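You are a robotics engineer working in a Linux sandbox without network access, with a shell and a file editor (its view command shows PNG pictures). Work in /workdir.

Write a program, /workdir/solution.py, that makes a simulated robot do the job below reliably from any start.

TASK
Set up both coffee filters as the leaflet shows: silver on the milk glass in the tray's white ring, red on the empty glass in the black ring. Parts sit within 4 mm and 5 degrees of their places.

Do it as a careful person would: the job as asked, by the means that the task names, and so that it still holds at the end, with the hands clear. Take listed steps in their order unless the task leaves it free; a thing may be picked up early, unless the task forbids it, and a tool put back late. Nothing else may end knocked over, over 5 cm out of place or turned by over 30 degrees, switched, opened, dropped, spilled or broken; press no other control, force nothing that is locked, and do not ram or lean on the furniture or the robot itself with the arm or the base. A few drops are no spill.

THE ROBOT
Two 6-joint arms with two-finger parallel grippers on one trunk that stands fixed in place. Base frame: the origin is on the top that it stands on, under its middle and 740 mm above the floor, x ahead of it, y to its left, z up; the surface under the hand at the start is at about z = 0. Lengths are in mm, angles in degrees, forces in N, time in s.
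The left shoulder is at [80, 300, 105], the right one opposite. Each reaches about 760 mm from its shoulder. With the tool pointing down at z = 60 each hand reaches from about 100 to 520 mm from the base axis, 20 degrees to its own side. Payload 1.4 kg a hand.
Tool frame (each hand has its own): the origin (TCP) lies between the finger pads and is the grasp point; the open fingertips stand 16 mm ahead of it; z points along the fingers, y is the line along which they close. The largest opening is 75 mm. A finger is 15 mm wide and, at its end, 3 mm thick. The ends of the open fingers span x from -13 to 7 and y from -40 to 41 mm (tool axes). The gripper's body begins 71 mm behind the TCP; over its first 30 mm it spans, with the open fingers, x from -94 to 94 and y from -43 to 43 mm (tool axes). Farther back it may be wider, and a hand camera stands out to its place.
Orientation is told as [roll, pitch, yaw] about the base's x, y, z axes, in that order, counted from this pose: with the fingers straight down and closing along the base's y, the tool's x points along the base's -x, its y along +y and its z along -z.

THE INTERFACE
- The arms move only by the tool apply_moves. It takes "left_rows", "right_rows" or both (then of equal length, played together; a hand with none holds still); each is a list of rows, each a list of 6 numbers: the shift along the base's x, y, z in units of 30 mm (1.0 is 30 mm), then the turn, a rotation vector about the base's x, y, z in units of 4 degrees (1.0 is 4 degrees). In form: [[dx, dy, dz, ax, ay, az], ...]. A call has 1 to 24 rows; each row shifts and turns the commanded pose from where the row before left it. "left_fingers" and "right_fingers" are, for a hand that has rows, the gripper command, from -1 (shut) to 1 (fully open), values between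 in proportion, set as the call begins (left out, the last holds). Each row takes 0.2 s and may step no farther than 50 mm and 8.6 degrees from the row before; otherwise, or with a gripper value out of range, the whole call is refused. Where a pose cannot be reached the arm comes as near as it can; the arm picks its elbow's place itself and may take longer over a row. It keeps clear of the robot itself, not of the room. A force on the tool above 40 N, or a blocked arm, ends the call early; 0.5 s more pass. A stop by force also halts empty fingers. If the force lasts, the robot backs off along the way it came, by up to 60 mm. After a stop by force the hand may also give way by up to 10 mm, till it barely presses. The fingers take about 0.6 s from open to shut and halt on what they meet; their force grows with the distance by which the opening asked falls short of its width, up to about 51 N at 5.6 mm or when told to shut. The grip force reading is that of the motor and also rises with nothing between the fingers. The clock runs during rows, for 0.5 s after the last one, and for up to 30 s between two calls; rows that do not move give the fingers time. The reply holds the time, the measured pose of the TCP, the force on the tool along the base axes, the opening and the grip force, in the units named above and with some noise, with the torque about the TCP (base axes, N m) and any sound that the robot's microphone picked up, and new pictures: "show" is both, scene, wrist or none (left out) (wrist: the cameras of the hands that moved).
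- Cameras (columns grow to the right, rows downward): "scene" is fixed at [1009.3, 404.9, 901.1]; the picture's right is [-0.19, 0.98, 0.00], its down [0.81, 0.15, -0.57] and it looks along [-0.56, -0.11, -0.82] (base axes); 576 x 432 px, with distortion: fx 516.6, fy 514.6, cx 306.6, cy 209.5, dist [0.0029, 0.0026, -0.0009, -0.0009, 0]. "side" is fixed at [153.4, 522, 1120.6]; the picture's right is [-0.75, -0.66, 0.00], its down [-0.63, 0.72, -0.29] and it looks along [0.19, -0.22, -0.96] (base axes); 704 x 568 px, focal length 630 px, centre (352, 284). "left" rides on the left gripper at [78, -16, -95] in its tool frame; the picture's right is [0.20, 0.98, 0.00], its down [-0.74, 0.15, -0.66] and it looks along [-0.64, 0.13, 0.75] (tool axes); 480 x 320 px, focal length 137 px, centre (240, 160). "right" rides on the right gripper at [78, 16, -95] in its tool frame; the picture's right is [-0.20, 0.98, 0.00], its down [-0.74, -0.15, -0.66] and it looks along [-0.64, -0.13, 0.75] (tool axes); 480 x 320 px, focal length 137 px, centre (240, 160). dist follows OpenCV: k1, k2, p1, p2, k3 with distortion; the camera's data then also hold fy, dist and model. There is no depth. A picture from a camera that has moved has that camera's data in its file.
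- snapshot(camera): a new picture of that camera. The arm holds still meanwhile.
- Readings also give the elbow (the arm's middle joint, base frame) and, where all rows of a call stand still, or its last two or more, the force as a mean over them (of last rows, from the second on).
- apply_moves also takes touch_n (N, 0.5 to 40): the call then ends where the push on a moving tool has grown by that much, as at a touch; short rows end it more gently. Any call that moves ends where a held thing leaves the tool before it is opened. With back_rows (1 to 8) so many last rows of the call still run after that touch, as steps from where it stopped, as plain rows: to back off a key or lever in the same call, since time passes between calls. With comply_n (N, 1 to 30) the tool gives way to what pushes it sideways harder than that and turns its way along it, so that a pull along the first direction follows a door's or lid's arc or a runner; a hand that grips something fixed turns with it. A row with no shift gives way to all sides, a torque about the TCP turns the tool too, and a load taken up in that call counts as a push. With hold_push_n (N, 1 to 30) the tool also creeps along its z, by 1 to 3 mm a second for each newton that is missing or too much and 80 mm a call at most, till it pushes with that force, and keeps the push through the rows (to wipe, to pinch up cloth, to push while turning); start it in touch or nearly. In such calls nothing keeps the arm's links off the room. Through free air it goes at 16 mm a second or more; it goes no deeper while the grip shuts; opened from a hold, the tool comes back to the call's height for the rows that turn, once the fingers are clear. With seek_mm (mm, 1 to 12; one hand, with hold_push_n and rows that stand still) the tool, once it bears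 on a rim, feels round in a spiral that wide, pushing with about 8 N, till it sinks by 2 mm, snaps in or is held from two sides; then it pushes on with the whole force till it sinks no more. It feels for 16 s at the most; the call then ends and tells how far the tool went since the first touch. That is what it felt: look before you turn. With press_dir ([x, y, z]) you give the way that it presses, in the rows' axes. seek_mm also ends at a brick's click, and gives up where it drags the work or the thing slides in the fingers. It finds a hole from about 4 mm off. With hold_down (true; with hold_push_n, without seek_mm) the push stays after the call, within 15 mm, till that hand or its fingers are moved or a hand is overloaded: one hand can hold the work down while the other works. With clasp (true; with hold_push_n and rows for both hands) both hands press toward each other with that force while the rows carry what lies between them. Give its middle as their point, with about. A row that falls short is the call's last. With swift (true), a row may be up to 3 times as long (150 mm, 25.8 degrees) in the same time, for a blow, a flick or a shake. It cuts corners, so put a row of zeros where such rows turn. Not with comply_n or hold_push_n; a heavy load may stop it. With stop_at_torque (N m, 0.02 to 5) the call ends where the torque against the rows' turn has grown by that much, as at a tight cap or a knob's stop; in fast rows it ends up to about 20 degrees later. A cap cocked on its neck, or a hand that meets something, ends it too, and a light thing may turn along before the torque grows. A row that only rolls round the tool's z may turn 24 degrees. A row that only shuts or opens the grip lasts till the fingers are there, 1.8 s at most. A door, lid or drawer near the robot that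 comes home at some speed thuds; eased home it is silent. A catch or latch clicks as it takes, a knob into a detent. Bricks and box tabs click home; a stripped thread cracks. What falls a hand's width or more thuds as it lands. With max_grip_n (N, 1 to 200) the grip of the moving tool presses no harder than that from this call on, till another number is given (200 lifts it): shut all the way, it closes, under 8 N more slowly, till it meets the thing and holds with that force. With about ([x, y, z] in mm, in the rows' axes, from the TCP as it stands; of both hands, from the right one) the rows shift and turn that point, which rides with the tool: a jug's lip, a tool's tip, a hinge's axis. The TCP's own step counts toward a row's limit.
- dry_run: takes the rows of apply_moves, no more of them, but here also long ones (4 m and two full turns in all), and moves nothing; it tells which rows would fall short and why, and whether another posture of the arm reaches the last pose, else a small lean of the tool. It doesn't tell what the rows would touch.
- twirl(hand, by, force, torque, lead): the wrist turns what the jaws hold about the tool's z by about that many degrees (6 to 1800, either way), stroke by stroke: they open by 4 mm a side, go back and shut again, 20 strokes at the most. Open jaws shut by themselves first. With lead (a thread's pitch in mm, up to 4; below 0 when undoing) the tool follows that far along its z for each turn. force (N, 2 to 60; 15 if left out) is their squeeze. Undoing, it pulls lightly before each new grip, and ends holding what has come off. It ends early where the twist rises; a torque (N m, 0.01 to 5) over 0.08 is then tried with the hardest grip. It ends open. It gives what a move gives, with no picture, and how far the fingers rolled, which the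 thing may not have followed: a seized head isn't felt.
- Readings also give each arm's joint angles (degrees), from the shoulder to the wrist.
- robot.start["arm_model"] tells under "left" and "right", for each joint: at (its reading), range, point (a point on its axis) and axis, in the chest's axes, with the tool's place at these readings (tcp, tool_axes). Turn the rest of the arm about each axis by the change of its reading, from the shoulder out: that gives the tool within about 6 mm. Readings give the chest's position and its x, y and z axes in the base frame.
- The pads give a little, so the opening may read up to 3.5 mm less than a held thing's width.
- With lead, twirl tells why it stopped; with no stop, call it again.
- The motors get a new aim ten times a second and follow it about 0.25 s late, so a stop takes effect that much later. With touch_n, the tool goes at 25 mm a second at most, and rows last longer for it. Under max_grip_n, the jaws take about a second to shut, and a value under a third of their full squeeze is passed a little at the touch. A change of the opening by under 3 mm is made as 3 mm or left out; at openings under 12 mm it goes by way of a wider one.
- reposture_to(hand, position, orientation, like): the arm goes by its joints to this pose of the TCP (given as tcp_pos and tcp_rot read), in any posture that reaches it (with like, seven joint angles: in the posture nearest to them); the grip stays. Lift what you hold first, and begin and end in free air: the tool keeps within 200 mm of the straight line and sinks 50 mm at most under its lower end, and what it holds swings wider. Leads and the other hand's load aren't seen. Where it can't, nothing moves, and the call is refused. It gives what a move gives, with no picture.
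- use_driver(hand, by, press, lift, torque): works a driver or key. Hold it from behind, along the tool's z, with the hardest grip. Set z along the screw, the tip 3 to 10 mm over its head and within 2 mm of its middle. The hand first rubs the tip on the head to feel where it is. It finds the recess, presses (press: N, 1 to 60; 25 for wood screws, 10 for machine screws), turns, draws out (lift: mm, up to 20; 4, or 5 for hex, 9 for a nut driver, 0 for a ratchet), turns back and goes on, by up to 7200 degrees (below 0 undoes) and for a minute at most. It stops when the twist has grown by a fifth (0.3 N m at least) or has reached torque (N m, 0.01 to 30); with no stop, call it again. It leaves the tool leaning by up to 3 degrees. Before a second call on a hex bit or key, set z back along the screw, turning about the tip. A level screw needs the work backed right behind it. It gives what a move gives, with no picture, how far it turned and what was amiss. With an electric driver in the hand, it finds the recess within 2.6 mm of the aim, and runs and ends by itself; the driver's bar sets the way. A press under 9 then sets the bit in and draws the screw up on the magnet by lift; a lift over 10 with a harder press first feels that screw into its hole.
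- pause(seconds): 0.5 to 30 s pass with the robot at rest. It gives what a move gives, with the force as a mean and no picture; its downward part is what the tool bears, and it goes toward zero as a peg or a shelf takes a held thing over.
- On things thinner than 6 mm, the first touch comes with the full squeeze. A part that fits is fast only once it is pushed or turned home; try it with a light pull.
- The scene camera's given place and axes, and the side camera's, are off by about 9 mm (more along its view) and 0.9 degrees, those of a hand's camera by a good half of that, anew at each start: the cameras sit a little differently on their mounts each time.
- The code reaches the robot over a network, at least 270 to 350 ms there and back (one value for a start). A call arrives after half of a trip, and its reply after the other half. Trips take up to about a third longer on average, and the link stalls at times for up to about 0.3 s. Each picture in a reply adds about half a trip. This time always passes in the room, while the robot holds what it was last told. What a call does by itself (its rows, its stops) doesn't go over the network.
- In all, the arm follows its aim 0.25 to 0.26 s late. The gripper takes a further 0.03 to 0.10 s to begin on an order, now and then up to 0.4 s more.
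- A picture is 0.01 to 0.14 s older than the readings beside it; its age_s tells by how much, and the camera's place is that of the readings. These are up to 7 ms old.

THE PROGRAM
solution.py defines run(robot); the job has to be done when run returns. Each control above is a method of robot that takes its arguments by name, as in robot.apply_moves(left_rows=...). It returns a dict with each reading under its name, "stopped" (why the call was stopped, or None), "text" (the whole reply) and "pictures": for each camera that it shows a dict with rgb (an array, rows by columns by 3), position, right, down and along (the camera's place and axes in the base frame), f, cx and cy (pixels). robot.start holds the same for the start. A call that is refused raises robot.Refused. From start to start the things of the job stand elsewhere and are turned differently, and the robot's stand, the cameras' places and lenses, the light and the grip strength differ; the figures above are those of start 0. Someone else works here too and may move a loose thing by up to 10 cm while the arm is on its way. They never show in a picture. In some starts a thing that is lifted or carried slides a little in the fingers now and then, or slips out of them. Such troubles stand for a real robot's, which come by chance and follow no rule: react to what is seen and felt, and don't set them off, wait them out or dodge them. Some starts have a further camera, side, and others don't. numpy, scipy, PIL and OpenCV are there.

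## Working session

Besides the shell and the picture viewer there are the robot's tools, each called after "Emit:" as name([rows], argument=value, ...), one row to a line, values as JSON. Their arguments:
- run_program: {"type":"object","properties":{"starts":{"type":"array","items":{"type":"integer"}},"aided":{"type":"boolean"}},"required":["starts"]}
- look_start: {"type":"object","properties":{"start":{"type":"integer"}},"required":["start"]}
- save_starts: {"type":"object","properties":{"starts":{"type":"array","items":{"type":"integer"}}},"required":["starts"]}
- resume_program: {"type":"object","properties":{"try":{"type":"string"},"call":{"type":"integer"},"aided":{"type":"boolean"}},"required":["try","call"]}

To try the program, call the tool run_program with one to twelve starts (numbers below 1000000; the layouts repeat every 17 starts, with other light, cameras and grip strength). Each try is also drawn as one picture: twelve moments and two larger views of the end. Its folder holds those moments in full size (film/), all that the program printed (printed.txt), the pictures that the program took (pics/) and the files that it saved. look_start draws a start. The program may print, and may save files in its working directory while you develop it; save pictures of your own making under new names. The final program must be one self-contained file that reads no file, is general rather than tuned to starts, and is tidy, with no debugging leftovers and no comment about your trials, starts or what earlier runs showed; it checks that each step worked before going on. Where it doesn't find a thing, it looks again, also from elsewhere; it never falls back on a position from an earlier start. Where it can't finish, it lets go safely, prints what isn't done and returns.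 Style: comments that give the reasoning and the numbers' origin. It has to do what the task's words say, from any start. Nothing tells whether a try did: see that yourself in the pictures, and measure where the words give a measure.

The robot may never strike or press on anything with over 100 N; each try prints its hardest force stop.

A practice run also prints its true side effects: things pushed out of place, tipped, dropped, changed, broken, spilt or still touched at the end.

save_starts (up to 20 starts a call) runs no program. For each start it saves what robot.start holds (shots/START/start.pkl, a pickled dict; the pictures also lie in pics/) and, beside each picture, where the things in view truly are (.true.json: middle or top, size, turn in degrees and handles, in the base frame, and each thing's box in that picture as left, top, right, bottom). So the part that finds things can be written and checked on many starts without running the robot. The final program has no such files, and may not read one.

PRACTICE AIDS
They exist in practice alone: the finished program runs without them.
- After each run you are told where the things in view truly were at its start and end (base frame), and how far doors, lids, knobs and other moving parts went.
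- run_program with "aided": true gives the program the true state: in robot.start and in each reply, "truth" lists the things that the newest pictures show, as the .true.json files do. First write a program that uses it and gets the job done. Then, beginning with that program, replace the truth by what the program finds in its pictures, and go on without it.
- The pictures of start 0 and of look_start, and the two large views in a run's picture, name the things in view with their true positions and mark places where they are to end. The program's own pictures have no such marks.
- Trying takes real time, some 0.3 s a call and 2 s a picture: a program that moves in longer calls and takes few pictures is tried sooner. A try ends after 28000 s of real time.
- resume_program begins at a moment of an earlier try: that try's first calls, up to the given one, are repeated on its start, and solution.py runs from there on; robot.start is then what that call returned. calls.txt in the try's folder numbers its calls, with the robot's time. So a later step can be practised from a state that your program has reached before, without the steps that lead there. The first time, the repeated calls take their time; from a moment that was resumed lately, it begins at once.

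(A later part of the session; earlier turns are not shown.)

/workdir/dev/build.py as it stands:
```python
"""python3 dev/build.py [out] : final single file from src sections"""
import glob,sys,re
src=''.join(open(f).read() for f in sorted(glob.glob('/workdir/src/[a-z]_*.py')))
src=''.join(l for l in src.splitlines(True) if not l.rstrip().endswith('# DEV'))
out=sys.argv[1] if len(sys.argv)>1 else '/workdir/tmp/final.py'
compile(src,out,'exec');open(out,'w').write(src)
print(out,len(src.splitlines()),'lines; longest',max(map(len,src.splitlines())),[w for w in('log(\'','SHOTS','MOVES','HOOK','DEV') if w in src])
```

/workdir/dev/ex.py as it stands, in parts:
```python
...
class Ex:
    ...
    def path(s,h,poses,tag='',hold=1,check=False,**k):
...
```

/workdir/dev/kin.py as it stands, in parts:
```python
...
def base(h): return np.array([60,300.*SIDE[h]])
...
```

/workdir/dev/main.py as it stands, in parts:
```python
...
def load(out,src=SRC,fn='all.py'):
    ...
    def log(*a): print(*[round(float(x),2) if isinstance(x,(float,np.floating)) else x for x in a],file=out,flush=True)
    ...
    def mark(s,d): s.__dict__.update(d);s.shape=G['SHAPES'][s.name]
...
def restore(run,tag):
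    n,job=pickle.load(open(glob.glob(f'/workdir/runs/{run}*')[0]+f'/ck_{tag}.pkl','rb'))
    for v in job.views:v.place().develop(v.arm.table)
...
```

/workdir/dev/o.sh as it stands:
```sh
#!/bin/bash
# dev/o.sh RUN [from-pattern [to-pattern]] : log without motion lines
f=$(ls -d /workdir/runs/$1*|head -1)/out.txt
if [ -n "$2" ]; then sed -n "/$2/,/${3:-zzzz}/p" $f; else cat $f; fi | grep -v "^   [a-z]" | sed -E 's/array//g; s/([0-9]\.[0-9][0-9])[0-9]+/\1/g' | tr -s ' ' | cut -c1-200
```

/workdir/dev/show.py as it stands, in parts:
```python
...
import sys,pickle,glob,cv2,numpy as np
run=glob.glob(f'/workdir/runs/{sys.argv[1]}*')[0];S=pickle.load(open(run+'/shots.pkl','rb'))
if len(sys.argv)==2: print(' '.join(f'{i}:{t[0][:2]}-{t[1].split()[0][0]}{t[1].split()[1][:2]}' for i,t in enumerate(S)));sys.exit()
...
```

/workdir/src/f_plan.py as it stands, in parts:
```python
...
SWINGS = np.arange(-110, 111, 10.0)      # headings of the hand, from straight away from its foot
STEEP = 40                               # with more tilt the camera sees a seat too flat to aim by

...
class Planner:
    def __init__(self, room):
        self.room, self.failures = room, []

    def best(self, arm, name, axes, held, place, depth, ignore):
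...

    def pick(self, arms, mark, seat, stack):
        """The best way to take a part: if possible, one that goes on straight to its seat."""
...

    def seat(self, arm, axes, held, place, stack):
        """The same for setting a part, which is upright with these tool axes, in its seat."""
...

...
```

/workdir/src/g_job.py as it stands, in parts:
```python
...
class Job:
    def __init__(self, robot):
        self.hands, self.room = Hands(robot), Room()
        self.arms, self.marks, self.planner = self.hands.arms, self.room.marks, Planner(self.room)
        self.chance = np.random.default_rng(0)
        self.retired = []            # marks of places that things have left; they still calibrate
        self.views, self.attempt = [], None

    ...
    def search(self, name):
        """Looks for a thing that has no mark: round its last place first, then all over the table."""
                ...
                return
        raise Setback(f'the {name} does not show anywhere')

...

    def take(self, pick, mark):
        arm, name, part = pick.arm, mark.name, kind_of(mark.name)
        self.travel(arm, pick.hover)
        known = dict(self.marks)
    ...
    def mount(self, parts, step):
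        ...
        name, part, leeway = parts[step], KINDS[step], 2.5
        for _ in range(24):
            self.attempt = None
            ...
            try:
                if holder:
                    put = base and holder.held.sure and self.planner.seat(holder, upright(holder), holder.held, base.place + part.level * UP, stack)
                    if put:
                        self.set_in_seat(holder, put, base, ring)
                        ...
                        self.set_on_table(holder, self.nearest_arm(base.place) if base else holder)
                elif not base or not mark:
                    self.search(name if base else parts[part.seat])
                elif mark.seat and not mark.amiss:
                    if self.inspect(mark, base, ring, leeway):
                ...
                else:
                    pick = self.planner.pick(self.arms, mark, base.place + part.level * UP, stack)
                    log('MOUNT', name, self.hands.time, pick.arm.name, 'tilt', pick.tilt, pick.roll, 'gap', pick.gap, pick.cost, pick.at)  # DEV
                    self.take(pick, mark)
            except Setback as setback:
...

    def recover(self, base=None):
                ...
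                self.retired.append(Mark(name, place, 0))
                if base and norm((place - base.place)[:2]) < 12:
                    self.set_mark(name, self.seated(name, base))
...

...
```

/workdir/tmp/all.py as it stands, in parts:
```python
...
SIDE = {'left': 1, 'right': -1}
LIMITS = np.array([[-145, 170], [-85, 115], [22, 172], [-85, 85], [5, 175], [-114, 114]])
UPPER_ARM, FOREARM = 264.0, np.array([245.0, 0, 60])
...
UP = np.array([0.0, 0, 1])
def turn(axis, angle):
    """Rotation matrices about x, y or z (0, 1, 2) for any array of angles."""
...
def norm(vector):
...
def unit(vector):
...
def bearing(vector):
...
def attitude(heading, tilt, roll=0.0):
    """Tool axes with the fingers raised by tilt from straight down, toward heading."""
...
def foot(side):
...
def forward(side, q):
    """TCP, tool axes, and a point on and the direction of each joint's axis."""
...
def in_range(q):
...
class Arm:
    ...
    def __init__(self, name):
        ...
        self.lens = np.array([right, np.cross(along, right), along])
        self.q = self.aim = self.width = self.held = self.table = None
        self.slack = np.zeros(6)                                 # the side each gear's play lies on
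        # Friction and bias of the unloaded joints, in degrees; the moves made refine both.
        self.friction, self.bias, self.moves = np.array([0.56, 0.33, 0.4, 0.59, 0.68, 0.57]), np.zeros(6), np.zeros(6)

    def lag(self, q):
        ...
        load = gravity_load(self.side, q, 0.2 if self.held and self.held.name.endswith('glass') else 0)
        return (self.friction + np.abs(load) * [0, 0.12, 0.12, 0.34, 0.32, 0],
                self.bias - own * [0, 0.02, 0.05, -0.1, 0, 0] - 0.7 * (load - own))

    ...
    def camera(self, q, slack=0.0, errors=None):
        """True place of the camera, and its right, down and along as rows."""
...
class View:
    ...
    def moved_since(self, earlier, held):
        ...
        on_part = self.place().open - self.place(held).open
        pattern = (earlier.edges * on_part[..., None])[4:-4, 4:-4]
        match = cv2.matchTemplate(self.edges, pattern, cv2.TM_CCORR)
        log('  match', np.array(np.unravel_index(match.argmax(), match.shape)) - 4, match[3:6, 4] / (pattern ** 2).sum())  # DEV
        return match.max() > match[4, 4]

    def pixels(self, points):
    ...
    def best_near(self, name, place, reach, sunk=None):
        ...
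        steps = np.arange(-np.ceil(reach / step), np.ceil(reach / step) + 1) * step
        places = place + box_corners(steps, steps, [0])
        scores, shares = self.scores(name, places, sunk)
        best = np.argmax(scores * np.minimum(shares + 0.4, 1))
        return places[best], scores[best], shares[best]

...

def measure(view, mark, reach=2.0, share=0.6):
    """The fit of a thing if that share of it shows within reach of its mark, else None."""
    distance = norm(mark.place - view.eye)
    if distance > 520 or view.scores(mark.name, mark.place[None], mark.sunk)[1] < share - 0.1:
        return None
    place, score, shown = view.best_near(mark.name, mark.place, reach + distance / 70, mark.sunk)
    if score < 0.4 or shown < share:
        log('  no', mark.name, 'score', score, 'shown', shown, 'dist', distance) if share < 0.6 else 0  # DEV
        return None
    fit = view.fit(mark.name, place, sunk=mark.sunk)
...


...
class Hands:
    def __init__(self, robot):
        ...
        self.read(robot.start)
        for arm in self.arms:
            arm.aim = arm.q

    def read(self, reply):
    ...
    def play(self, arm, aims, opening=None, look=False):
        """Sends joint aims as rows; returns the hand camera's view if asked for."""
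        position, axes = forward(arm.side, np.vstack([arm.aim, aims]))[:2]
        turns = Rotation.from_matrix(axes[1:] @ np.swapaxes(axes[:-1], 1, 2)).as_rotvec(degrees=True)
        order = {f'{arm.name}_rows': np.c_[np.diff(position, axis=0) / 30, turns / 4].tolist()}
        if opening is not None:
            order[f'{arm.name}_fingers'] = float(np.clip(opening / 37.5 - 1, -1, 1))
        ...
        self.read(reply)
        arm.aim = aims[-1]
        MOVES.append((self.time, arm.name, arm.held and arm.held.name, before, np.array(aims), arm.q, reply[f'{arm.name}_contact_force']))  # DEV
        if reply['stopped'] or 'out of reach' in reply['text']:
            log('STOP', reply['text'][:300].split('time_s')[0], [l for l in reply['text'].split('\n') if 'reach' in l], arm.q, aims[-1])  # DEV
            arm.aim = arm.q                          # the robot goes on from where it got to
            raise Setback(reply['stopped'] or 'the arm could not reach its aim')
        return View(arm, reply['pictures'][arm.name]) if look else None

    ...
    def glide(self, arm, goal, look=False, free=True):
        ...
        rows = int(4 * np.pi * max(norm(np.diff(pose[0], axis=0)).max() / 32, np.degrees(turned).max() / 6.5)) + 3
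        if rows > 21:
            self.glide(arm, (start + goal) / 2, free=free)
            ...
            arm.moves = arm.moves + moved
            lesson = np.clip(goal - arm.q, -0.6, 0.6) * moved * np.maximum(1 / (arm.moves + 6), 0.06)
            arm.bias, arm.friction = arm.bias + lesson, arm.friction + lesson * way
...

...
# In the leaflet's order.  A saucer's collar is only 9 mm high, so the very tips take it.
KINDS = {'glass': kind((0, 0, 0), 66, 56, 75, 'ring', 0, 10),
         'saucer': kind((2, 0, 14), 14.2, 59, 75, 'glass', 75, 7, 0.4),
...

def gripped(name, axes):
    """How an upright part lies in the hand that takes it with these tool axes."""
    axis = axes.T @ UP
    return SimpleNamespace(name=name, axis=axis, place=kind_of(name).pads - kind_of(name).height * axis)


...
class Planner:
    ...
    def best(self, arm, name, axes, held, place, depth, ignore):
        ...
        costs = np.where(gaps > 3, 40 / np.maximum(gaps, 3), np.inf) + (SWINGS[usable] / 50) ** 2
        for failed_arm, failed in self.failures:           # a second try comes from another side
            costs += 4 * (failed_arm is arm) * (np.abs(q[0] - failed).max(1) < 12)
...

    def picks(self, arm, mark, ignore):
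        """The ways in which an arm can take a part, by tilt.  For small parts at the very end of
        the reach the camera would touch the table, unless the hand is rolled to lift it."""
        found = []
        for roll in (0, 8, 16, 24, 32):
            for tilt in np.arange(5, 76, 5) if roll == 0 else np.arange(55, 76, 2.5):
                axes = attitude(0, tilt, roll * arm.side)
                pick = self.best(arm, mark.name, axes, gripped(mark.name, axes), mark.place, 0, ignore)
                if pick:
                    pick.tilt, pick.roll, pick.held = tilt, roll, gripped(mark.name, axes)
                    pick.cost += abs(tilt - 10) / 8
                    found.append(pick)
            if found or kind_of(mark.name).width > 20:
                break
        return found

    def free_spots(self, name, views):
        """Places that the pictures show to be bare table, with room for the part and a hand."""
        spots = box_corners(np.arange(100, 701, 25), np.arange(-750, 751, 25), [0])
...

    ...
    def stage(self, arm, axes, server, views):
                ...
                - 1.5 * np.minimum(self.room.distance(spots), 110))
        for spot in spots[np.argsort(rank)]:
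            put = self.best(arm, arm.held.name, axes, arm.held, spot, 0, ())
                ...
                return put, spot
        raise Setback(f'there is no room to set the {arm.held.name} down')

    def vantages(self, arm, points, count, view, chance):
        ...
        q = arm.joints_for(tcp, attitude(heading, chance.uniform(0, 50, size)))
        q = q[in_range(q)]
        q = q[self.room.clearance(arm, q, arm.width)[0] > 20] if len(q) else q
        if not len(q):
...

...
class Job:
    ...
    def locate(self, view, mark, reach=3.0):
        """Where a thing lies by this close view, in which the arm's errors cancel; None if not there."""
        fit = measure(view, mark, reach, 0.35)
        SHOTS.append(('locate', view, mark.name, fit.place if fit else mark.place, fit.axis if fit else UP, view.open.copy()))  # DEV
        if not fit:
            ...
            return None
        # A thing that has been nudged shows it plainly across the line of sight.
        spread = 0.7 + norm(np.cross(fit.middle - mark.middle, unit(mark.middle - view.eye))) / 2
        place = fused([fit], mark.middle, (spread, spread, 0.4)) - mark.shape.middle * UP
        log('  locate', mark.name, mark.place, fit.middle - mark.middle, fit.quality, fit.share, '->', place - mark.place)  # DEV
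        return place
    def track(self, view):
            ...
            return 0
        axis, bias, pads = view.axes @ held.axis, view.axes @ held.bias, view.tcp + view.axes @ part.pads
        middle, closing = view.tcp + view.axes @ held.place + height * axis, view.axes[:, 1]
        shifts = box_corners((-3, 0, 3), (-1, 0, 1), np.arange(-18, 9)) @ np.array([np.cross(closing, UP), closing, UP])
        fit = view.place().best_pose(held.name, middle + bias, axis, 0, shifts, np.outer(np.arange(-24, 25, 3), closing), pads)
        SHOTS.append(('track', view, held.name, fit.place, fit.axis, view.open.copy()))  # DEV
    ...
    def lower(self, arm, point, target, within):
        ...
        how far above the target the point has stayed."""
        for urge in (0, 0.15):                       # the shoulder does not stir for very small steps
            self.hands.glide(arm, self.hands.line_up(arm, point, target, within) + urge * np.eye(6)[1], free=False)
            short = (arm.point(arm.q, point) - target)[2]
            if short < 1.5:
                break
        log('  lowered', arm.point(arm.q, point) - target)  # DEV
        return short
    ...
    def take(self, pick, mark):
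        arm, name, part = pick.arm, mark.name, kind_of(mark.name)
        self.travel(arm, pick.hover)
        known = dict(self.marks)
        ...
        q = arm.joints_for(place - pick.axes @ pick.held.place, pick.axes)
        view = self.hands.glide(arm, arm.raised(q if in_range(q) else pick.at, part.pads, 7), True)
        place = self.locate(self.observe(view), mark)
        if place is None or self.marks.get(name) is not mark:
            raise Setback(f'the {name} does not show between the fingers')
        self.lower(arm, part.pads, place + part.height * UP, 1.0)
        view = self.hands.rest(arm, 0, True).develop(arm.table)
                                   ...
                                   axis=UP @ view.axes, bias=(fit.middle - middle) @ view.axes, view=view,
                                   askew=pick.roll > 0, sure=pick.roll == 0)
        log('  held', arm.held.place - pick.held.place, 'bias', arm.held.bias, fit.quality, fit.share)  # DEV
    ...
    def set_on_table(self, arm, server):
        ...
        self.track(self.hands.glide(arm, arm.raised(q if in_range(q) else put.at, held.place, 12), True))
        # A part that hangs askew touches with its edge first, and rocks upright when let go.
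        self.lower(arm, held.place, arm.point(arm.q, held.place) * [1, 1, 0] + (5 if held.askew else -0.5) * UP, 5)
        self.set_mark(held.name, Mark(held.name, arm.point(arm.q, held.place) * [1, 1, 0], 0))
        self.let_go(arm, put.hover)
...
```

```bash
cd /workdir; for r in 012_start7 012_start9 013_start0 013_start1 013_start2 013_start15; do echo $r; dev/o.sh $r | awk '/ held /{h=1} h&&/locate/{print; h=0} /^RING/{print "     "$0}' | sed -E 's/locate //; s/\[ ?-?[0-9.]+ +-?[0-9.]+ +-?[0-9.]+ ?\]//' | paste - - | tr -s ' \t' ' '; done | cut -c1-130; echo; grep -h -B1 "  track" runs/01[23]*/out.txt | grep -v "^--" | cut -c1-150
```

```text
012_start7
 white ring [-0.72 -0.19 3.23] 0.97 0.54 -> [ 0.83 -0.39 0.14] black ring [ 0.12 -0.73 1.42] 0.91 0.55 -> [ 0.56 -1.02 0.08]
 milk glass [-0.11 0.05 0.51] 0.7 0.77 -> [0.09 0.04 0.03] empty glass [ 0.5 -0.19 -0.96] 0.82 0.74 -> [ 0.13 -0. -0.03]
 silver saucer [-0.2 -0.05 0.69] 0.7 0.73 -> [ 0.09 -0.06 0.04] red saucer [-0.7 -0.79 0.81] 0.83 0.8 -> [-0.32 -0.43 -0. ]
 silver tamper [ 0.89 -1.18 -2.59] 0.89 1.0 -> [ 0.07 0.03 -0.08] silver chamber [-0.24 0.5 0.52] 0.81 1.0 -> [0.18 0.49 0.06]
 red chamber [ 0.49 -0.1 -0.32] 0.92 1.0 -> [0.24 0.07 0.01] silver chamber [-0.21 0.35 0.74] 0.75 0.78 -> [0.1 0.33 0.04]
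 red lid [ 1.28 -0.87 -2.13] 0.96 1.0 -> [ 0.09 -0.2 -0.06] red chamber [-0. -0.26 0.36] 0.78 0.78 -> [ 0.11 -0.32 0.04]
012_start9
 white ring [-3.16 0.28 1.76] 0.96 0.58 -> [-2.29 0.11 -0.01] black ring [-0.01 -0.4 0.16] 0.88 0.65 -> [ 0.02 -0.42 0.07]
 milk glass [-0.25 0.07 0.59] 0.73 0.81 -> [-0.02 0.01 0.02] empty glass [-0.65 -0.2 0.52] 0.89 0.74 -> [-0.4 -0.14 -0.01]
 silver saucer [-0.4 -0.25 0.67] 0.62 0.79 -> [-0.04 -0.32 0.04] red saucer [ 0.03 0.33 -0.45] 0.75 0.74 -> [-0.14 0.28 -0.03]
 silver chamber [-1.02 -0.57 1.12] 0.81 1.0 -> [-0.08 -0.71 0.07] red chamber [ 0.44 0.2 -0.44] 0.91 1.0 -> [ 0.08 0.1 -0. ]
 silver chamber [-1.21 0.45 1.56] 0.74 1.0 -> [0.01 0.2 0.11] red chamber [-0.2 0.3 1.1] 0.79 0.82 -> [0.22 0.36 0.06]
013_start0
 white ring [-0.71 -1.26 2.24] 0.94 0.6 -> [ 0.33 -0.6 0.07] RING [ 0.59 -0.21] 
 black ring [-0.22 -0.39 0.41] 0.78 0.65 -> [ 0.03 -0.06 0.02] RING [-0.92 -0.66] 
 milk glass [-1. -0.36 1.39] 0.59 0.86 -> [-0.21 0.13 0.07] RING [ 0.55 -0.55] 
 empty glass [ 4.03 0.53 -4.57] 0.63 0.73 -> [ 2.42 -0.6 -0.13] RING [ 0.79 -0.32] 
 silver saucer [-0.12 0.55 -0.25] 0.75 0.82 -> [-0.22 0.46 -0. ] RING [0.1 1.01] 
 red saucer [-0.04 -0.19 -0.05] 0.75 0.76 -> [-0.05 -0.19 -0.02] RING [-0. -0.36] 
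 silver chamber [-0.05 0.11 0.29] 0.78 1.0 -> [0.09 0.25 0.08] RING [-3.38 -0.12] 
 red tamper [ 2.4 -0.48 -4.39] 0.93 1.0 -> [-0.13 -0.11 -0.15] red chamber [ 2.17 0.89 -1.25] 0.84 1.0 -> [1.09 0.2 0.04]
 RING [-1.21 -0.55] silver chamber [-1.56 -1.02 1.52] 0.8 1.0 -> [-0.6 0.16 0.11]
013_start1
 white ring [-0.22 0.2 1.83] 0.94 0.55 -> [0.47 0.35 0.08] RING [0.59 0.76] 
 black ring [-0.12 -0.13 0.49] 0.88 0.6 -> [ 0.18 -0.1 0.05] RING [0.25 0.14] 
 milk glass [-0.13 -0.18 0.46] 0.66 0.81 -> [ 0.08 -0.13 0.03] RING [0.42 0.61] 
 empty glass [ 0.13 -0.13 -0.55] 0.87 0.73 -> [-0.08 -0.09 -0.03] RING [0.32 0.56] 
 silver saucer [ 1.93 -0.71 -2.23] 0.71 0.76 -> [ 0.66 -0.95 -0.08] RING [-0.1 -1.13] 
 red saucer [ 0.85 -0.06 -0.22] 0.78 0.73 -> [ 0.72 -0.04 0.03] RING [-0.43 0.52] 
 silver chamber [-0.92 -0.35 0.97] 0.8 1.0 -> [-0.07 -0.33 0.04] RING [-0.73 -1.31] 
013_start2
 white ring [-0.74 -0.47 2.4 ] 0.97 0.57 -> [0.35 0.11 0.11] RING [-0.34 0.22] 
 black ring [ 0.3 -0.12 1.23] 0.9 0.57 -> [ 0.8 -0.13 0.09] RING [-0.09 1.29] 
 milk glass [-0.3 -0.51 1.13] 0.71 0.81 -> [ 0.17 -0.27 0.06] RING [-0.41 0.5 ] 
 empty glass [-0.5 0.77 -0.14] 0.82 0.73 -> [-0.52 0.75 -0.02] RING [-0.86 1.47] 
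 silver saucer [-0.08 -0.15 0.48] 0.77 0.75 -> [ 0.1 -0.06 0.03] RING [-0.49 0.32] 
 red saucer [-0.32 -0.05 0.22] 0.74 0.84 -> [-0.13 -0.02 -0.01] RING [0.33 1.77] 
013_start15
 white ring [-0.5 -0.29 2.07] 0.95 0.57 -> [ 0.56 -0.49 0.12] RING [ 0.1 -0.53] 
 black ring [ 0.41 -0.16 0.78] 0.85 0.55 -> [ 0.58 -0.32 0.06] RING [ 0.19 -1.27] 
 milk glass [-0.42 -0.09 0.14] 0.67 0.8 -> [-0.34 -0.11 -0.02] RING [ 0.08 -0.08] 
 empty glass [-0.15 0.45 -0.37] 0.78 0.74 -> [-0.22 0.52 -0.05] RING [ 0.29 -0.41] 
 silver saucer [-0.1 0.59 0.18] 0.82 0.75 -> [-0.02 0.56 0. ] RING [-0.52 0.54] 
 red saucer [-0.3 -0.38 -0.17] 0.8 0.74 -> [-0.34 -0.33 -0.01] RING [-0.8 -0.95] 
 silver tamper [ 6.43 3.88 -12.15] 0.97 1.0 -> [ 0.22 0.59 -0.3 ] silver chamber [ 0.09 -0.51 0.5 ] 0.84 1.0 -> [ 0.42 -0.56 0.09]
 RING [-0.89 -0.29] red chamber [-0.15 -0.28 -0. ] 0.88 1.0 -> [-0.15 -0.27 -0. ]
 RING [-1.08 -0.32] silver chamber [-0.21 0.03 0.81] 0.72 0.84 -> [ 0.14 -0.07 0.05]
 RING [-1.25 0.46] red chamber [-0.9 -0.43 0.59] 0.86 1.0 -> [-0.49 -0.74 0.07]
 RING [-1.49 -0.9 ] RING [-1.37 0.67] 

  match [ 0 -1] [0.41 0.43 0.4 ]
  track milk glass w 55.6 [-0.6   0.58 -1.38] lean [ 0.21 -1.07 -0.05] 0.53 0.66 -> [ 0.14 -0.26  0.72]
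  match [-1  0] [0.52 0.52 0.44]
  track silver tamper w 10.8 [-0.03  0.17 -5.63] lean [-3.43  3.49  0.6 ] 0.94 0.75 -> [-1.16 -0.41 -0.45]
  match [ 1 -1] [0.45 0.53 0.53]
  track silver tamper w 10.8 [-0.5  -0.43 -2.5 ] lean [-0.35 -4.84  0.41] 0.76 0.75 -> [ 1.08  0.53 -1.09]
  match [1 0] [0.56 0.6  0.61]
  track red tamper w 10.8 [ 0.4   0.59 -2.68] lean [ 2.14  3.35 -0.41] 0.82 0.74 -> [-0.04  0.05  0.07]
  match [0 1] [0.35 0.41 0.38]
  track silver lid w 13.6 [-0.15  6.99  1.06] lean [-0.11 16.81  0.09] 0.78 0.68 -> [-1.16 -0.59  7.29]
  match [1 0] [0.45 0.56 0.6 ]
  track red saucer w 57.1 [0.24 0.52 0.44] lean [ 0.42  0.19 -0.07] 0.77 0.76 -> [0.1  0.08 0.76]
  match [ 0 -1] [0.63 0.71 0.66]
  track red chamber w 50.3 [-0.35 -0.14 -0.74] lean [ 0.32  0.54 -0.06] 0.77 0.69 -> [-0.06 -0.07 -0.31]
  match [-1  0] [0.74 0.74 0.65]
  track red lid w 13.6 [ 0.04 -0.33 -1.23] lean [-0.11 -3.83  0.07] 0.93 0.7 -> [ 0.    0.02 -0.5 ]
```

```bash
cd /workdir; cp -r src tmp/src_013; python3 - <<'E'
def sub(p,a,b,n=1):
    s=open(p).read();assert s.count(a)>=1,(p,a);assert n==0 or s.count(a)==n,(p,a,s.count(a));open(p,'w').write(s.replace(a,b))
A,B,C,E,F,G=(f'src/{n}.py' for n in('a_kin','b_see','c_map','e_move','f_plan','g_job'))
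sub(A,"LIMITS = np.array([[-145, 170], [-85, 115], [22, 172],","LIMITS = np.array([[-145, 170], [-85, 115], [30, 172],")
sub(A,"self.q = self.aim = self.width","self.q = self.aim = self.command = self.width")
sub(A,"np.array([0.56, 0.33, 0.4, 0.59, 0.68, 0.57])","np.array([0.53, 0.37, 0.45, 0.67, 0.69, 0.69])")
sub(A,"""[0, 0.12, 0.12, 0.34, 0.32, 0],
                self.bias - own * [0, 0.02, 0.05, -0.1, 0, 0] - 0.7 * (load - own))""","""[0, 0.11, 0.11, 0.43, 0.33, 0],
                self.bias - own * [0, 0.02, 0.03, 0.09, 0.55, 0] - (load - own) * [0, 0.48, 0.34, 2, 1, 0])""")
sub(E,"""        for arm in self.arms:
            arm.aim = arm.q
""","""        for arm in self.arms:
            arm.aim, arm.command = arm.q, forward(arm.side, arm.q)[:2]
""")
sub(E,"""        position, axes = forward(arm.side, np.vstack([arm.aim, aims]))[:2]
        turns = Rotation.from_matrix(axes[1:] @ np.swapaxes(axes[:-1], 1, 2)).as_rotvec(degrees=True)
        order = {f'{arm.name}_rows': np.c_[np.diff(position, axis=0) / 30, turns / 4].tolist()}
""","""        rows, (position, axes) = [], arm.command
        for to_position, to_axes in zip(*forward(arm.side, aims)[:2]):
            shift, spin = to_position - position, Rotation.from_matrix(to_axes @ axes.T).as_rotvec(degrees=True)
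            count = int(max(norm(shift) / 49, norm(spin) / 8.5)) + 1
            # The robot keeps 0.1 mm and 0.01 degrees of a row; rounding here keeps the sum exact.
            shift, spin = np.round(shift / count, 1), np.round(spin / count, 2)
            position, axes = position + count * shift, Rotation.from_rotvec(count * spin, degrees=True).as_matrix() @ axes
            rows += [[*shift / 30, *spin / 4]] * count
        order = {f'{arm.name}_rows': np.array(rows).tolist()}
""")
sub(E,"        arm.aim = aims[-1]\n","        arm.aim, arm.command = aims[-1], (position, axes)\n")
sub(E,"            arm.aim = arm.q                          # the robot goes on from where it got to\n",
      "            arm.aim, arm.command = arm.q, forward(arm.side, arm.q)[:2]       # it goes on from where it got to\n")
sub(E,"if rows > 21:","if rows > 19:")
sub(E,"np.maximum(1 / (arm.moves + 6), 0.06)","np.maximum(1 / (arm.moves + 10), 0.04)")
# seeing
sub(B,"""        pattern = (earlier.edges * on_part[..., None])[4:-4, 4:-4]
        match = cv2.matchTemplate(self.edges, pattern, cv2.TM_CCORR)
        log('  match', np.array(np.unravel_index(match.argmax(), match.shape)) - 4, match[3:6, 4] / (pattern ** 2).sum())  # DEV
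        return match.max() > match[4, 4]
""","""        pattern = (earlier.edges * on_part[..., None])[8:-8, 8:-8]
        match = cv2.matchTemplate(self.edges, pattern, cv2.TM_CCORR)
        log('   match', np.array(np.unravel_index(match.argmax(), match.shape)) - 8, match.max() / match[8, 8], match[8, 8] / (pattern ** 2).sum())  # DEV
        return match.max() > 1.1 * match[8, 8]       # a pixel's shift costs about a tenth of the match
""")
sub(B,"""        places = place + box_corners(steps, steps, [0])
        scores, shares = self.scores(name, places, sunk)
""","""        sight = place + SHAPES[name].middle * UP - self.eye
        if norm(sight) < 200 and abs(unit(sight)[2]) < 0.3:          # seen from the side, height tells most
            places = place + box_corners(steps, [0], 2 * steps) @ turn(2, bearing(sight) + 90).T
        else:
            places = place + box_corners(steps, steps, [0])
        scores, shares = self.scores(name, places, sunk)
""")
sub(C,"""def measure(view, mark, reach=2.0, share=0.6):
    \"\"\"The fit of a thing if that share of it shows within reach of its mark, else None.\"\"\"
    distance = norm(mark.place - view.eye)
    if distance > 520 or view.scores(mark.name, mark.place[None], mark.sunk)[1] < share - 0.1:
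        return None
    place, score, shown = view.best_near(mark.name, mark.place, reach + distance / 70, mark.sunk)
""","""def measure(view, mark, reach=2.0, share=0.6):
    \"\"\"The fit of a thing if that share of it shows within reach of its mark, else None.  Close up
    its outline alone counts, as a glint on the metal may hide its colour.\"\"\"
    distance = norm(mark.place - view.eye)
    sunk = mark.sunk or (0 if distance < 240 else None)
    if distance > 520 or view.scores(mark.name, mark.place[None], sunk)[1] < share - 0.1:
        return None
    place, score, shown = view.best_near(mark.name, mark.place, reach + distance / 70, sunk)
""")
# planning
sub(F,"kind((0, 0, 0), 66, 56, 75, 'ring', 0, 10)","kind((0, 0, 0), 70, 56, 75, 'ring', 0, 10)")
sub(F,"""def gripped(name, axes):
    \"\"\"How an upright part lies in the hand that takes it with these tool axes.\"\"\"
    axis = axes.T @ UP
    return SimpleNamespace(name=name, axis=axis, place=kind_of(name).pads - kind_of(name).height * axis)
""","""def gripped(name, axes, by_tips):
    \"\"\"How an upright part lies in the hand that takes it with these tool axes.\"\"\"
    part, axis = kind_of(name), axes.T @ UP
    pads = np.maximum(part.pads, [0, 0, 11 * by_tips])
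    return SimpleNamespace(name=name, axis=axis, pads=pads, place=pads - part.height * axis)
""")
sub(F,"""        for failed_arm, failed in""","""        costs += (np.maximum(48 - q[0, :, 2], 0) / 4) ** 2         # a nearly straight arm lands up to 20 mm off
        for failed_arm, failed in""")
s=open(F).read();i=s.index("    def picks(self");j=s.index("    def free_spots")
open(F,'w').write(s[:i]+'''    def picks(self, arm, mark, ignore):
        """The ways in which an arm can take a part.  One near the end of the reach is taken by the
        fingertips of a nearly level hand, rolled if need be to keep the camera off the table."""
        ways, found = [(tilt, 0, False) for tilt in range(5, 56, 5)], []
        if norm(mark.place - foot(arm.side)) > 590:
            rolls = range(0, 49, 8) if kind_of(mark.name).width < 20 else [0]
            ways += [(tilt, roll, True) for tilt in np.arange(45, 78, 2.5) for roll in rolls]
        for tilt, roll, by_tips in ways:
            axes = attitude(0, tilt, roll * arm.side)
            held = gripped(mark.name, axes, by_tips)
            pick = self.best(arm, mark.name, axes, held, mark.place, 0, ignore)
            if pick:
                pick.tilt, pick.roll, pick.held = tilt, roll, held
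                pick.cost += abs(tilt - 10) / 8 + roll / 4 + by_tips
                found.append(pick)
        return found

'''+s[j:])
s=open(F).read();i=s.index("        for spot in spots[np.argsort(rank)]:");j=s.index("        raise Setback(f'there is no room")
open(F,'w').write(s[:i]+'''        # A part that has swivelled in the grip may have to touch down edge first and rock upright.
        for cant in (0, 6, 12, 18):
            for spot in spots[np.argsort(rank)] + SHAPES[arm.held.name].radius * np.radians(cant) * UP:
                put = self.best(arm, arm.held.name, axes @ turn(1, -cant), arm.held, spot, 0, ())
                if put and self.room.distance(arm.camera(put.at)[0]) > 35:
                    return put, spot
'''+s[j:])
sub(F,"        q = q[in_range(q)]\n","        q = q[in_range(q) & (q[:, 2] > 42)]\n")
# job
sub(G,"""        fit = measure(view, mark, reach, 0.35)
""","""        fit = measure(view, mark, 0 if mark.seat else reach, 0.35)
""")
sub(G,"""        # A thing that has been nudged shows it plainly across the line of sight.
        spread = 0.7 + norm(np.cross(fit.middle - mark.middle, unit(mark.middle - view.eye))) / 2
        place = fused([fit], mark.middle, (spread, spread, 0.4)) - mark.shape.middle * UP
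""","""        # A thing on the table may have been nudged, which shows plainly across the line of sight.
        # One in a seat is well known, and a fit far from its mark has caught the edges of the seat.
        off, sight = fit.middle - mark.middle, unit(mark.middle - view.eye)
        spread = 0.6 if mark.seat else 0.7 + norm(np.cross(off, sight)) / 2
        spreads = np.array([spread, spread, 0.4 + spread * (abs(sight[2]) < 0.3)])
        place = fused([] if mark.seat and norm(off) > 3 else [fit], mark.middle, spreads) - mark.shape.middle * UP
""")
sub(G,"view.tcp + view.axes @ part.pads","view.tcp + view.axes @ held.pads")
sub(G,"np.arange(-24, 25, 3)","np.arange(-9, 10, 3)")
sub(G,"""        for urge in (0, 0.15):                       # the shoulder does not stir for very small steps
            self.hands.glide(arm, self.hands.line_up(arm, point, target, within) + urge * np.eye(6)[1], free=False)
            short = (arm.point(arm.q, point) - target)[2]
            if short < 1.5:
                break
""","""        short = 0
        for _ in range(2):
            urge = 0.15 * np.sign(short) * np.eye(6)[1]      # the shoulder does not stir for very small steps
            self.hands.glide(arm, self.hands.line_up(arm, point, target, within) + urge, free=False)
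            short = (arm.point(arm.q, point) - target)[2]
            if -3.5 < short < 1.5:
                break
""")
sub(G,"""        view = self.hands.glide(arm, arm.raised(q if in_range(q) else pick.at, part.pads, 7), True)
        place = self.locate(self.observe(view), mark)
""","""        self.hands.glide(arm, arm.raised(q if in_range(q) else pick.at, pads, 7))
        place = self.locate(self.observe(self.hands.rest(arm, look=True)), mark)
""")
sub(G,"        arm, name, part = pick.arm, mark.name, kind_of(mark.name)\n","        arm, name, part, pads = pick.arm, mark.name, kind_of(mark.name), pick.held.pads\n")
sub(G,"self.lower(arm, part.pads, place","self.lower(arm, pads, place")
sub(G,"askew=pick.roll > 0,","pads=pads, askew=pick.roll > 0,")
sub(G,"""        # A part that hangs askew touches with its edge first, and rocks upright when let go.
        self.lower(arm, held.place, arm.point(arm.q, held.place) * [1, 1, 0] + (5 if held.askew else -0.5) * UP, 5)
""","""        lowest = min(skin(held), key=lambda point: arm.point(arm.q, point)[2])
        self.lower(arm, lowest, arm.point(arm.q, lowest) * [1, 1, 0] - 0.5 * UP, 5)
        view = self.hands.rest(arm, look=True)  # DEV
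        SHOTS.append(('table', view, held.name, arm.point(arm.q, held.place), view.axes @ held.axis, view.open.copy()))  # DEV
""")
E
cat > tmp/a.py <<'E'
import sys,time;sys.path.insert(0,'/workdir/dev')
import main,pickle,numpy as np
G=main.load(sys.stdout,fn='/workdir/tmp/all.py');globals().update({k:v for k,v in G.items() if k[:2]!='__'})
for run,tag,names in(('013_start1','red_tamper',['red tamper']),('013_start2','silver_tamper',['silver tamper']),('013_start4','milk_glass',['milk glass','red lid']),('013_start0','silver_tamper',['red tamper','silver lid'])):
    job=main.restore(run,tag)
    for n in names:
        t=time.time();m=job.marks[n];P=sorted((p for a in job.arms for p in job.planner.picks(a,m,[n])),key=lambda p:p.cost)
        print(run,n,len(P),round(time.time()-t,1))
        for p in P[:3]:print('   ',p.tilt,p.roll,p.held.pads[2],'gap',p.gap.round(1),'cost',p.cost.round(1),p.at,'low',job.room.clearance(p.arm,p.at,36,None,[n])[1].round(1))
E
python3 tmp/a.py
```

```text
013_start1 red tamper 74 0.8
    5 0 10.0 gap 7.8 cost 6.4 [ -9.12 -34.22 145.69  63.64  93.88  32.19] low 27.8
    10 0 10.0 gap 5.3 cost 8.2 [ -5.14 -39.69 147.36  63.46  96.89  35.86] low 27.6
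    55 0 10.0 gap 17.7 cost 8.9 [ 68.92  58.42  48.6   37.33  39.58 -43.91] low 14.5
013_start2 silver tamper 10 0.3
    72.5 40 11.0 gap 14.3 cost 22.4 [  2.73  69.26  46.66  -9.44 101.54  41.67] low 2.8
    75.0 48 11.0 gap 26.2 cost 23.1 [ -1.73  70.78  47.07 -14.17  83.26  44.11] low 6.7
    72.5 48 11.0 gap 22.2 cost 23.3 [  1.13  69.04  48.17 -11.02  95.95  47.84] low 11.8
013_start4 milk glass 4 0.1
    72.5 0 11.0 gap 32.2 cost 10.3 [-23.34  64.76  46.21  -4.12  93.41  -2.95] low 9.5
    75.0 0 11.0 gap 17.9 cost 11.4 [-23.35  63.53  50.91 -10.1   93.4   -2.97] low 4.0
    70.0 0 11.0 gap 34.6 cost 13.4 [-23.34  66.68  40.21   2.46  93.43  -2.92] low 15.2
013_start4 red lid 18 0.4
    62.5 32 11.0 gap 27.1 cost 18.0 [-4.77 66.93 45.01  5.24 99.42 32.82] low 7.0
    62.5 40 11.0 gap 29.4 cost 19.5 [-6.46 66.82 46.03  4.13 93.62 37.73] low 7.8
    65.0 40 11.0 gap 28.8 cost 19.6 [-6.51 65.23 51.3  -2.05 93.4  37.59] low 7.6
013_start0 red tamper 51 0.5
    57.5 0 11.0 gap 32.9 cost 8.2 [-8.25 60.5  49.69 15.58 88.74  1.74] low 9.0
    55 0 10.0 gap 43.2 cost 9.0 [-8.25 63.75 41.72 22.8  88.73  1.75] low 14.3
    55.0 0 11.0 gap 44.5 cost 9.5 [-8.25 63.37 42.33 22.57 88.73  1.75] low 14.9
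013_start0 silver lid 63 0.8
    45 0 10.0 gap 50.9 cost 5.2 [-16.97  53.33  56.87  28.74  97.2   10.16] low 18.0
    40 0 10.0 gap 50.8 cost 5.8 [-18.7   59.09  43.48  40.74  88.92   1.82] low 18.0
    50 0 10.0 gap 46.3 cost 5.9 [-16.67  49.06  67.78  17.12  98.13   9.57] low 17.4
```

```bash
cd /workdir; head -1 runs/013_start1/out.txt >/dev/null; grep "^survey" runs/013_start1/out.txt; dev/o.sh 013_start1 "CK red_tamper" | head -12; grep -h "^CK" runs/013_start1/out.txt runs/013_start2/out.txt runs/013_start4/out.txt | tr '\n' ';'; python3 -c "
import json,glob
for t in json.load(open(glob.glob('/workdir/shots/1/**/*scene*.true.json',recursive=True)[0])): print(t['name'],t['centre'],end='; ')"
```

```text
survey 25 [546. -82. -37.] (array([ 0.71, -0.71,  0.  ]), 579.0630585851518) {'red chamber': 0.94, 'silver tamper': 0.94, 'red lid': 0.89, 'black ring': 0.87, 'silver lid': 0.87, 'white ring': 0.87, 'silver chamber': 0.85, 'red tamper': 0.85, 'red saucer': 0.84, 'silver saucer': 0.84, 'milk glass': 0.72, 'empty glass': 0.66}
CK red_tamper call 277
SETBACK red tamper 812.8 no arm can take the red tamper
SETBACK red tamper 812.8 no arm can take the red tamper
SETBACK red tamper 812.8 no arm can take the red tamper
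SETBACK red tamper 812.8 no arm can take the red tamper
SETBACK red tamper 812.8 no arm can take the red tamper
SETBACK red tamper 812.8 no arm can take the red tamper
SETBACK red tamper 812.8 no arm can take the red tamper
SETBACK red tamper 812.8 no arm can take the red tamper
SETBACK red tamper 812.8 no arm can take the red tamper
SETBACK red tamper 812.8 no arm can take the red tamper
SETBACK red tamper 812.8 no arm can take the red tamper
CK milk_glass call 40;CK empty_glass call 78;CK silver_saucer call 125;CK red_saucer call 149;CK silver_chamber call 175;CK red_chamber call 204;CK silver_tamper call 234;CK red_tamper call 277;CK milk_glass call 47;CK empty_glass call 87;CK silver_saucer call 126;CK red_saucer call 153;CK silver_chamber call 177;CK red_chamber call 207;CK silver_tamper call 240;CK milk_glass call 43;CK empty_glass call 147;CK silver_saucer call 185;CK red_saucer call 274;Traceback (most recent call last):
  File "<string>", line 3, in <module>
    for t in json.load(open(glob.glob('/workdir/shots/1/**/*scene*.true.json',recursive=True)[0])): print(t['name'],t['centre'],end='; ')
                                                                                                          ~^^^^^^^^
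TypeError: string indices must be integers, not 'str'
```

```bash
cd /workdir; cat > tmp/a.py <<'E'
import sys,time;sys.path.insert(0,'/workdir/dev')
import main,pickle,numpy as np
G=main.load(sys.stdout,fn='/workdir/tmp/all.py');globals().update({k:v for k,v in G.items() if k[:2]!='__'})
for tag in('milk_glass','empty_glass','silver_saucer','red_saucer','silver_chamber','silver_tamper','red_tamper'):
    job=main.restore('013_start1',tag);m=job.marks['red tamper'];print(tag,m.place,len(m.sightings))
for a in job.arms:
    P=sorted(job.planner.picks(a,m,[m.name]),key=lambda p:p.cost);print(a.name,norm(m.place-foot(a.side)),len(P),[(p.tilt,p.roll,p.cost.round(1),p.at[2].round(),p.gap.round()) for p in P[:4]])
print({n:m.place.round().tolist() for n,m in job.marks.items()})
C=pickle.load(open('/workdir/runs/013_start1/calls.pkl','rb'));T={}
for n,k,r in C:
    for t in r.get('truth') or []:T.setdefault(t['name'],t['centre'])
print(T)
E
python3 tmp/a.py; grep -n "MOVED\|SEARCH" runs/013_start1/out.txt | cut -c1-200
```

```text
milk_glass [ 164.87 -298.18    0.02] 3
empty_glass [ 164.82 -298.08   -0.05] 3
silver_saucer [ 164.8  -298.05    0.09] 5
red_saucer [ 164.84 -298.      0.07] 5
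silver_chamber [ 164.86 -298.15    0.1 ] 7
silver_tamper [ 164.85 -298.1     0.06] 7
red_tamper [ 164.9  -298.18    0.09] 7
left 607.3115235469197 72 [(55, 0, 8.9, 49.0, 18.0), (55.0, 0, 9.8, 49.0, 19.0), (57.5, 0, 9.8, 53.0, 22.0), (50, 0, 10.1, 55.0, 9.0)]
right 104.9152236749352 2 [(5, 0, 6.4, 146.0, 8.0), (10, 0, 8.2, 147.0, 5.0)]
{'red lid': [650.0, -475.0, 0.0], 'red tamper': [165.0, -298.0, 0.0], 'silver lid': [126.0, 37.0, -0.0], 'white ring': [414.0, -302.0, 9.0], 'black ring': [318.0, -381.0, 9.0], 'milk glass': [414.0, -303.0, 9.0], 'empty glass': [318.0, -382.0, 9.0], 'silver saucer': [414.0, -302.0, 84.0], 'red saucer': [318.0, -382.0, 84.0], 'red chamber': [317.0, -382.0, 93.0], 'silver tamper': [413.0, -302.0, 109.0], 'silver chamber': [413.0, -302.0, 93.0]}
{'coffee tray': [371.0, 283.0, 10.0], 'milk glass': [366.0, 76.0, 41.0], 'silver filter saucer': [480.0, 549.0, 9.0], 'silver filter chamber': [557.0, 413.0, 26.0], 'silver filter tamper': [140.0, 98.0, 19.0], 'silver filter lid': [655.0, 495.0, 16.0], 'empty glass': [623.0, 265.0, 41.0], 'red filter saucer': [496.0, 139.0, 9.0], 'red filter chamber': [292.0, -83.0, 26.0], 'red filter tamper': [806.0, 336.0, 19.0], 'red filter lid': [131.0, -47.0, 16.0], 'leaflet': [552.0, -86.0, 133.0]}
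```

```bash
cd /workdir; sed -i "s#glob.glob(f'/workdir/runs/{run}\*')\[0\]#sorted(glob.glob(f'/workdir/runs/{run}*'))[0]#" dev/main.py; sed -i "s#glob.glob(f'/workdir/runs/{sys.argv\[1\]}\*')\[0\]#sorted(glob.glob(f'/workdir/runs/{sys.argv[1]}*'))[0]#" dev/show.py; python3 tmp/a.py | sed -n '7,9p'
```

```text
red_tamper [798.09 342.27   0.04] 22
left 739.2976726012397 0 []
right 978.4119387650695 0 []
```

```bash
cd /workdir; python3 - <<'E'
def sub(p,a,b,n=1):
    s=open(p).read();assert s.count(a)>=1,(p,a);assert n==0 or s.count(a)==n,(p,a,s.count(a));open(p,'w').write(s.replace(a,b))
def between(p,a,b,new):
    s=open(p).read();i=s.index(a);j=s.index(b,i);open(p,'w').write(s[:i]+new+s[j:])
open('dev/ed.py','w').write('''def sub(p,a,b,n=1):
    s=open(p).read();assert s.count(a)>=1,(p,a);assert n==0 or s.count(a)==n,(p,a,s.count(a));open(p,'w').write(s.replace(a,b))
def between(p,a,b,new):
    s=open(p).read();i=s.index(a);j=s.index(b,i);open(p,'w').write(s[:i]+new+s[j:])
A,B,C,D,E,F,G=(f'/workdir/src/{n}.py' for n in('a_kin','b_see','c_map','d_room','e_move','f_plan','g_job'))
''')
F,G='src/f_plan.py','src/g_job.py'
sub(F,"""    def __init__(self, room):
        self.room, self.failures = room, []
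""","""    def __init__(self, arms, room):
        self.arms, self.room, self.failures = arms, room, []
""")
between(F,"    def picks(self","    def free_spots",'''    def picks(self, mark, ignore=()):
        """The ways to take a part, best first.  One near the end of the reach is taken by the
        fingertips of a nearly level hand, rolled if need be to keep the camera off the table."""
        rolls, found = range(0, 49, 8) if kind_of(mark.name).width < 20 else [0], []
        for arm in self.arms:
            ways = [(tilt, 0, False) for tilt in range(5, 56, 5)]
            if norm(mark.place - foot(arm.side)) > FAR_OUT:
                ways += [(tilt, roll, True) for tilt in np.arange(45, 78, 2.5) for roll in rolls]
            for tilt, roll, by_tips in ways:
                axes = attitude(0, tilt, roll * arm.side)
                held = gripped(mark.name, axes, by_tips)
                pick = self.best(arm, mark.name, axes, held, mark.place, 0, [mark.name, *ignore])
                if pick:
                    pick.mark, pick.held, pick.roll = mark, held, roll
                    pick.tilt = tilt  # DEV
                    pick.cost += abs(tilt - 10) / 8 + roll / 4 + by_tips
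                    found.append(pick)
        return sorted(found, key=lambda pick: pick.cost)

''')
between(F,"    def pick(self","    def seat(self",'''    def pick(self, mark, seat, stack):
        """What to take next, and how: the wanted part, if possible so that it can go straight on to
        its seat, unless another one has to be moved first."""
        loose = [other for other in self.room.marks.values() if other.name in PARTS and not other.seat]
        # An arm stretched far out lies too low to pass over the filters, so such parts are fetched early.
        for other in loose:
            if min(norm(other.place - foot(arm.side)) for arm in self.arms) > FAR_OUT + 20:
                for pick in self.picks(other)[:1]:
                    if pick.gap > 8:
                        return pick
        picks = self.picks(mark, stack if mark.seat else ())
        for pick in picks:
            put = self.seat(pick.arm, pick.axes, pick.held, seat, stack)
            pick.cost += put.cost if put else 100
        if picks:
            return min(picks, key=lambda pick: pick.cost)
        for other in sorted(loose, key=lambda other: norm(other.place - mark.place))[:4]:
            if self.picks(mark, [other.name]):
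                for pick in self.picks(other):
                    return pick
        raise Setback(f'no arm can take the {mark.name}')

''')
sub(F,"STEEP = 40 ","FAR_OUT = 600                            # from a foot; farther out the hand must tilt by more than this:\nSTEEP = 40 ")
sub(G,"Planner(self.room)","Planner(self.hands.arms, self.room)")
sub(G,"""    def take(self, pick, mark):
        arm, name, part, pads = pick.arm, mark.name, kind_of(mark.name), pick.held.pads
""","""    def take(self, pick):
        arm, mark, pads = pick.arm, pick.mark, pick.held.pads
        name, part = mark.name, kind_of(mark.name)
""")
sub(G,"self.take(pick, mark)","self.take(pick)")
sub(G,"self.planner.pick(self.arms, mark,","self.planner.pick(mark,")
sub(G,"log('MOUNT', name,","log('MOUNT', pick.mark.name,")
sub(G,"put = base and holder.held.sure and","put = base and holder.held.name == name and holder.held.sure and")
sub(G,"""                elif not base or not mark:
                    self.search(name if base else parts[part.seat])
""","""                elif missing:
                    self.search(missing[0])
""")
sub(G,"""            try:
                if holder:
""","""            # Things whose place is not known might be in the way, so each gets one search at once.
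            missing = [key for key in SHAPES if key not in self.marks
                       and (key in (name, parts[part.seat], parts['ring']) or key not in self.unfound)]
            try:
                if holder:
""")
sub(G,"        raise Setback(f'the {name} does not show anywhere')","        self.unfound.add(name)\n        raise Setback(f'the {name} does not show anywhere')")
sub(G,"self.views, self.attempt = [], None","self.views, self.attempt, self.unfound = [], None, set()")
sub(G,"for _ in range(24):","for _ in range(30):")
sub(G,"""                if base and norm((place - base.place)[:2]) < 12:""","""                if base and base.name.endswith(kind_of(name).seat) and norm((place - base.place)[:2]) < 12:""")
E
python3 dev/build.py; cat dev/plan_all.py
```

```text
/workdir/tmp/final.py 1580 lines; longest 177 []
import sys;sys.path.insert(0,'/workdir/dev')
import main,time,pickle
G=main.load(sys.stdout,fn='/workdir/tmp/all.py');globals().update(G)
exec(open('/workdir/dev/lib.py').read().split('\n',4)[4])
import json
def world(s):
    T={}
    for c in ('scene','side','left','right'):
        try: j=json.load(open(f'/workdir/shots/{s}/pics/000_{c}.true.json'))['things']
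        except Exception: continue
        for t in j: T.setdefault(t['name'],t)
    O=truth_places(T.values());room=Room();arms=[Arm(h) for h in SIDE]
    for a in arms:a.errors=a.errors*0;room.parking[a]=view_pose(a,25,235,230,30,0);a.q=room.parking[a];a.width=8
    for n,p in O.items():room.marks[n]=Mark(n,p,level_of(n))
    if 'leaflet' in T:room.leaflet=np.r_[T['leaflet']['centre'][:2],T['leaflet']['yaw']+90]
    return room,arms
for s in range(17):
    room,arms=world(s);P=Planner(room);out=[]
    for n in PARTS:
        if n not in room.marks: out.append(n+'?');continue
        m=room.marks[n];r=min(norm(m.place-foot(a.side)) for a in arms);picks=[p for a in arms for p in P.picks(a,m,[n])]
        if not picks: out.append(f'{n} r{r:.0f} NONE');continue
        p=min(picks,key=lambda p:p.cost)
        if p.tilt>=45 or p.gap<8:out.append(f'{n} r{r:.0f} t{p.tilt:.0f} roll{p.roll} gap{p.gap:.0f}')
    print(s,' | '.join(out))
```

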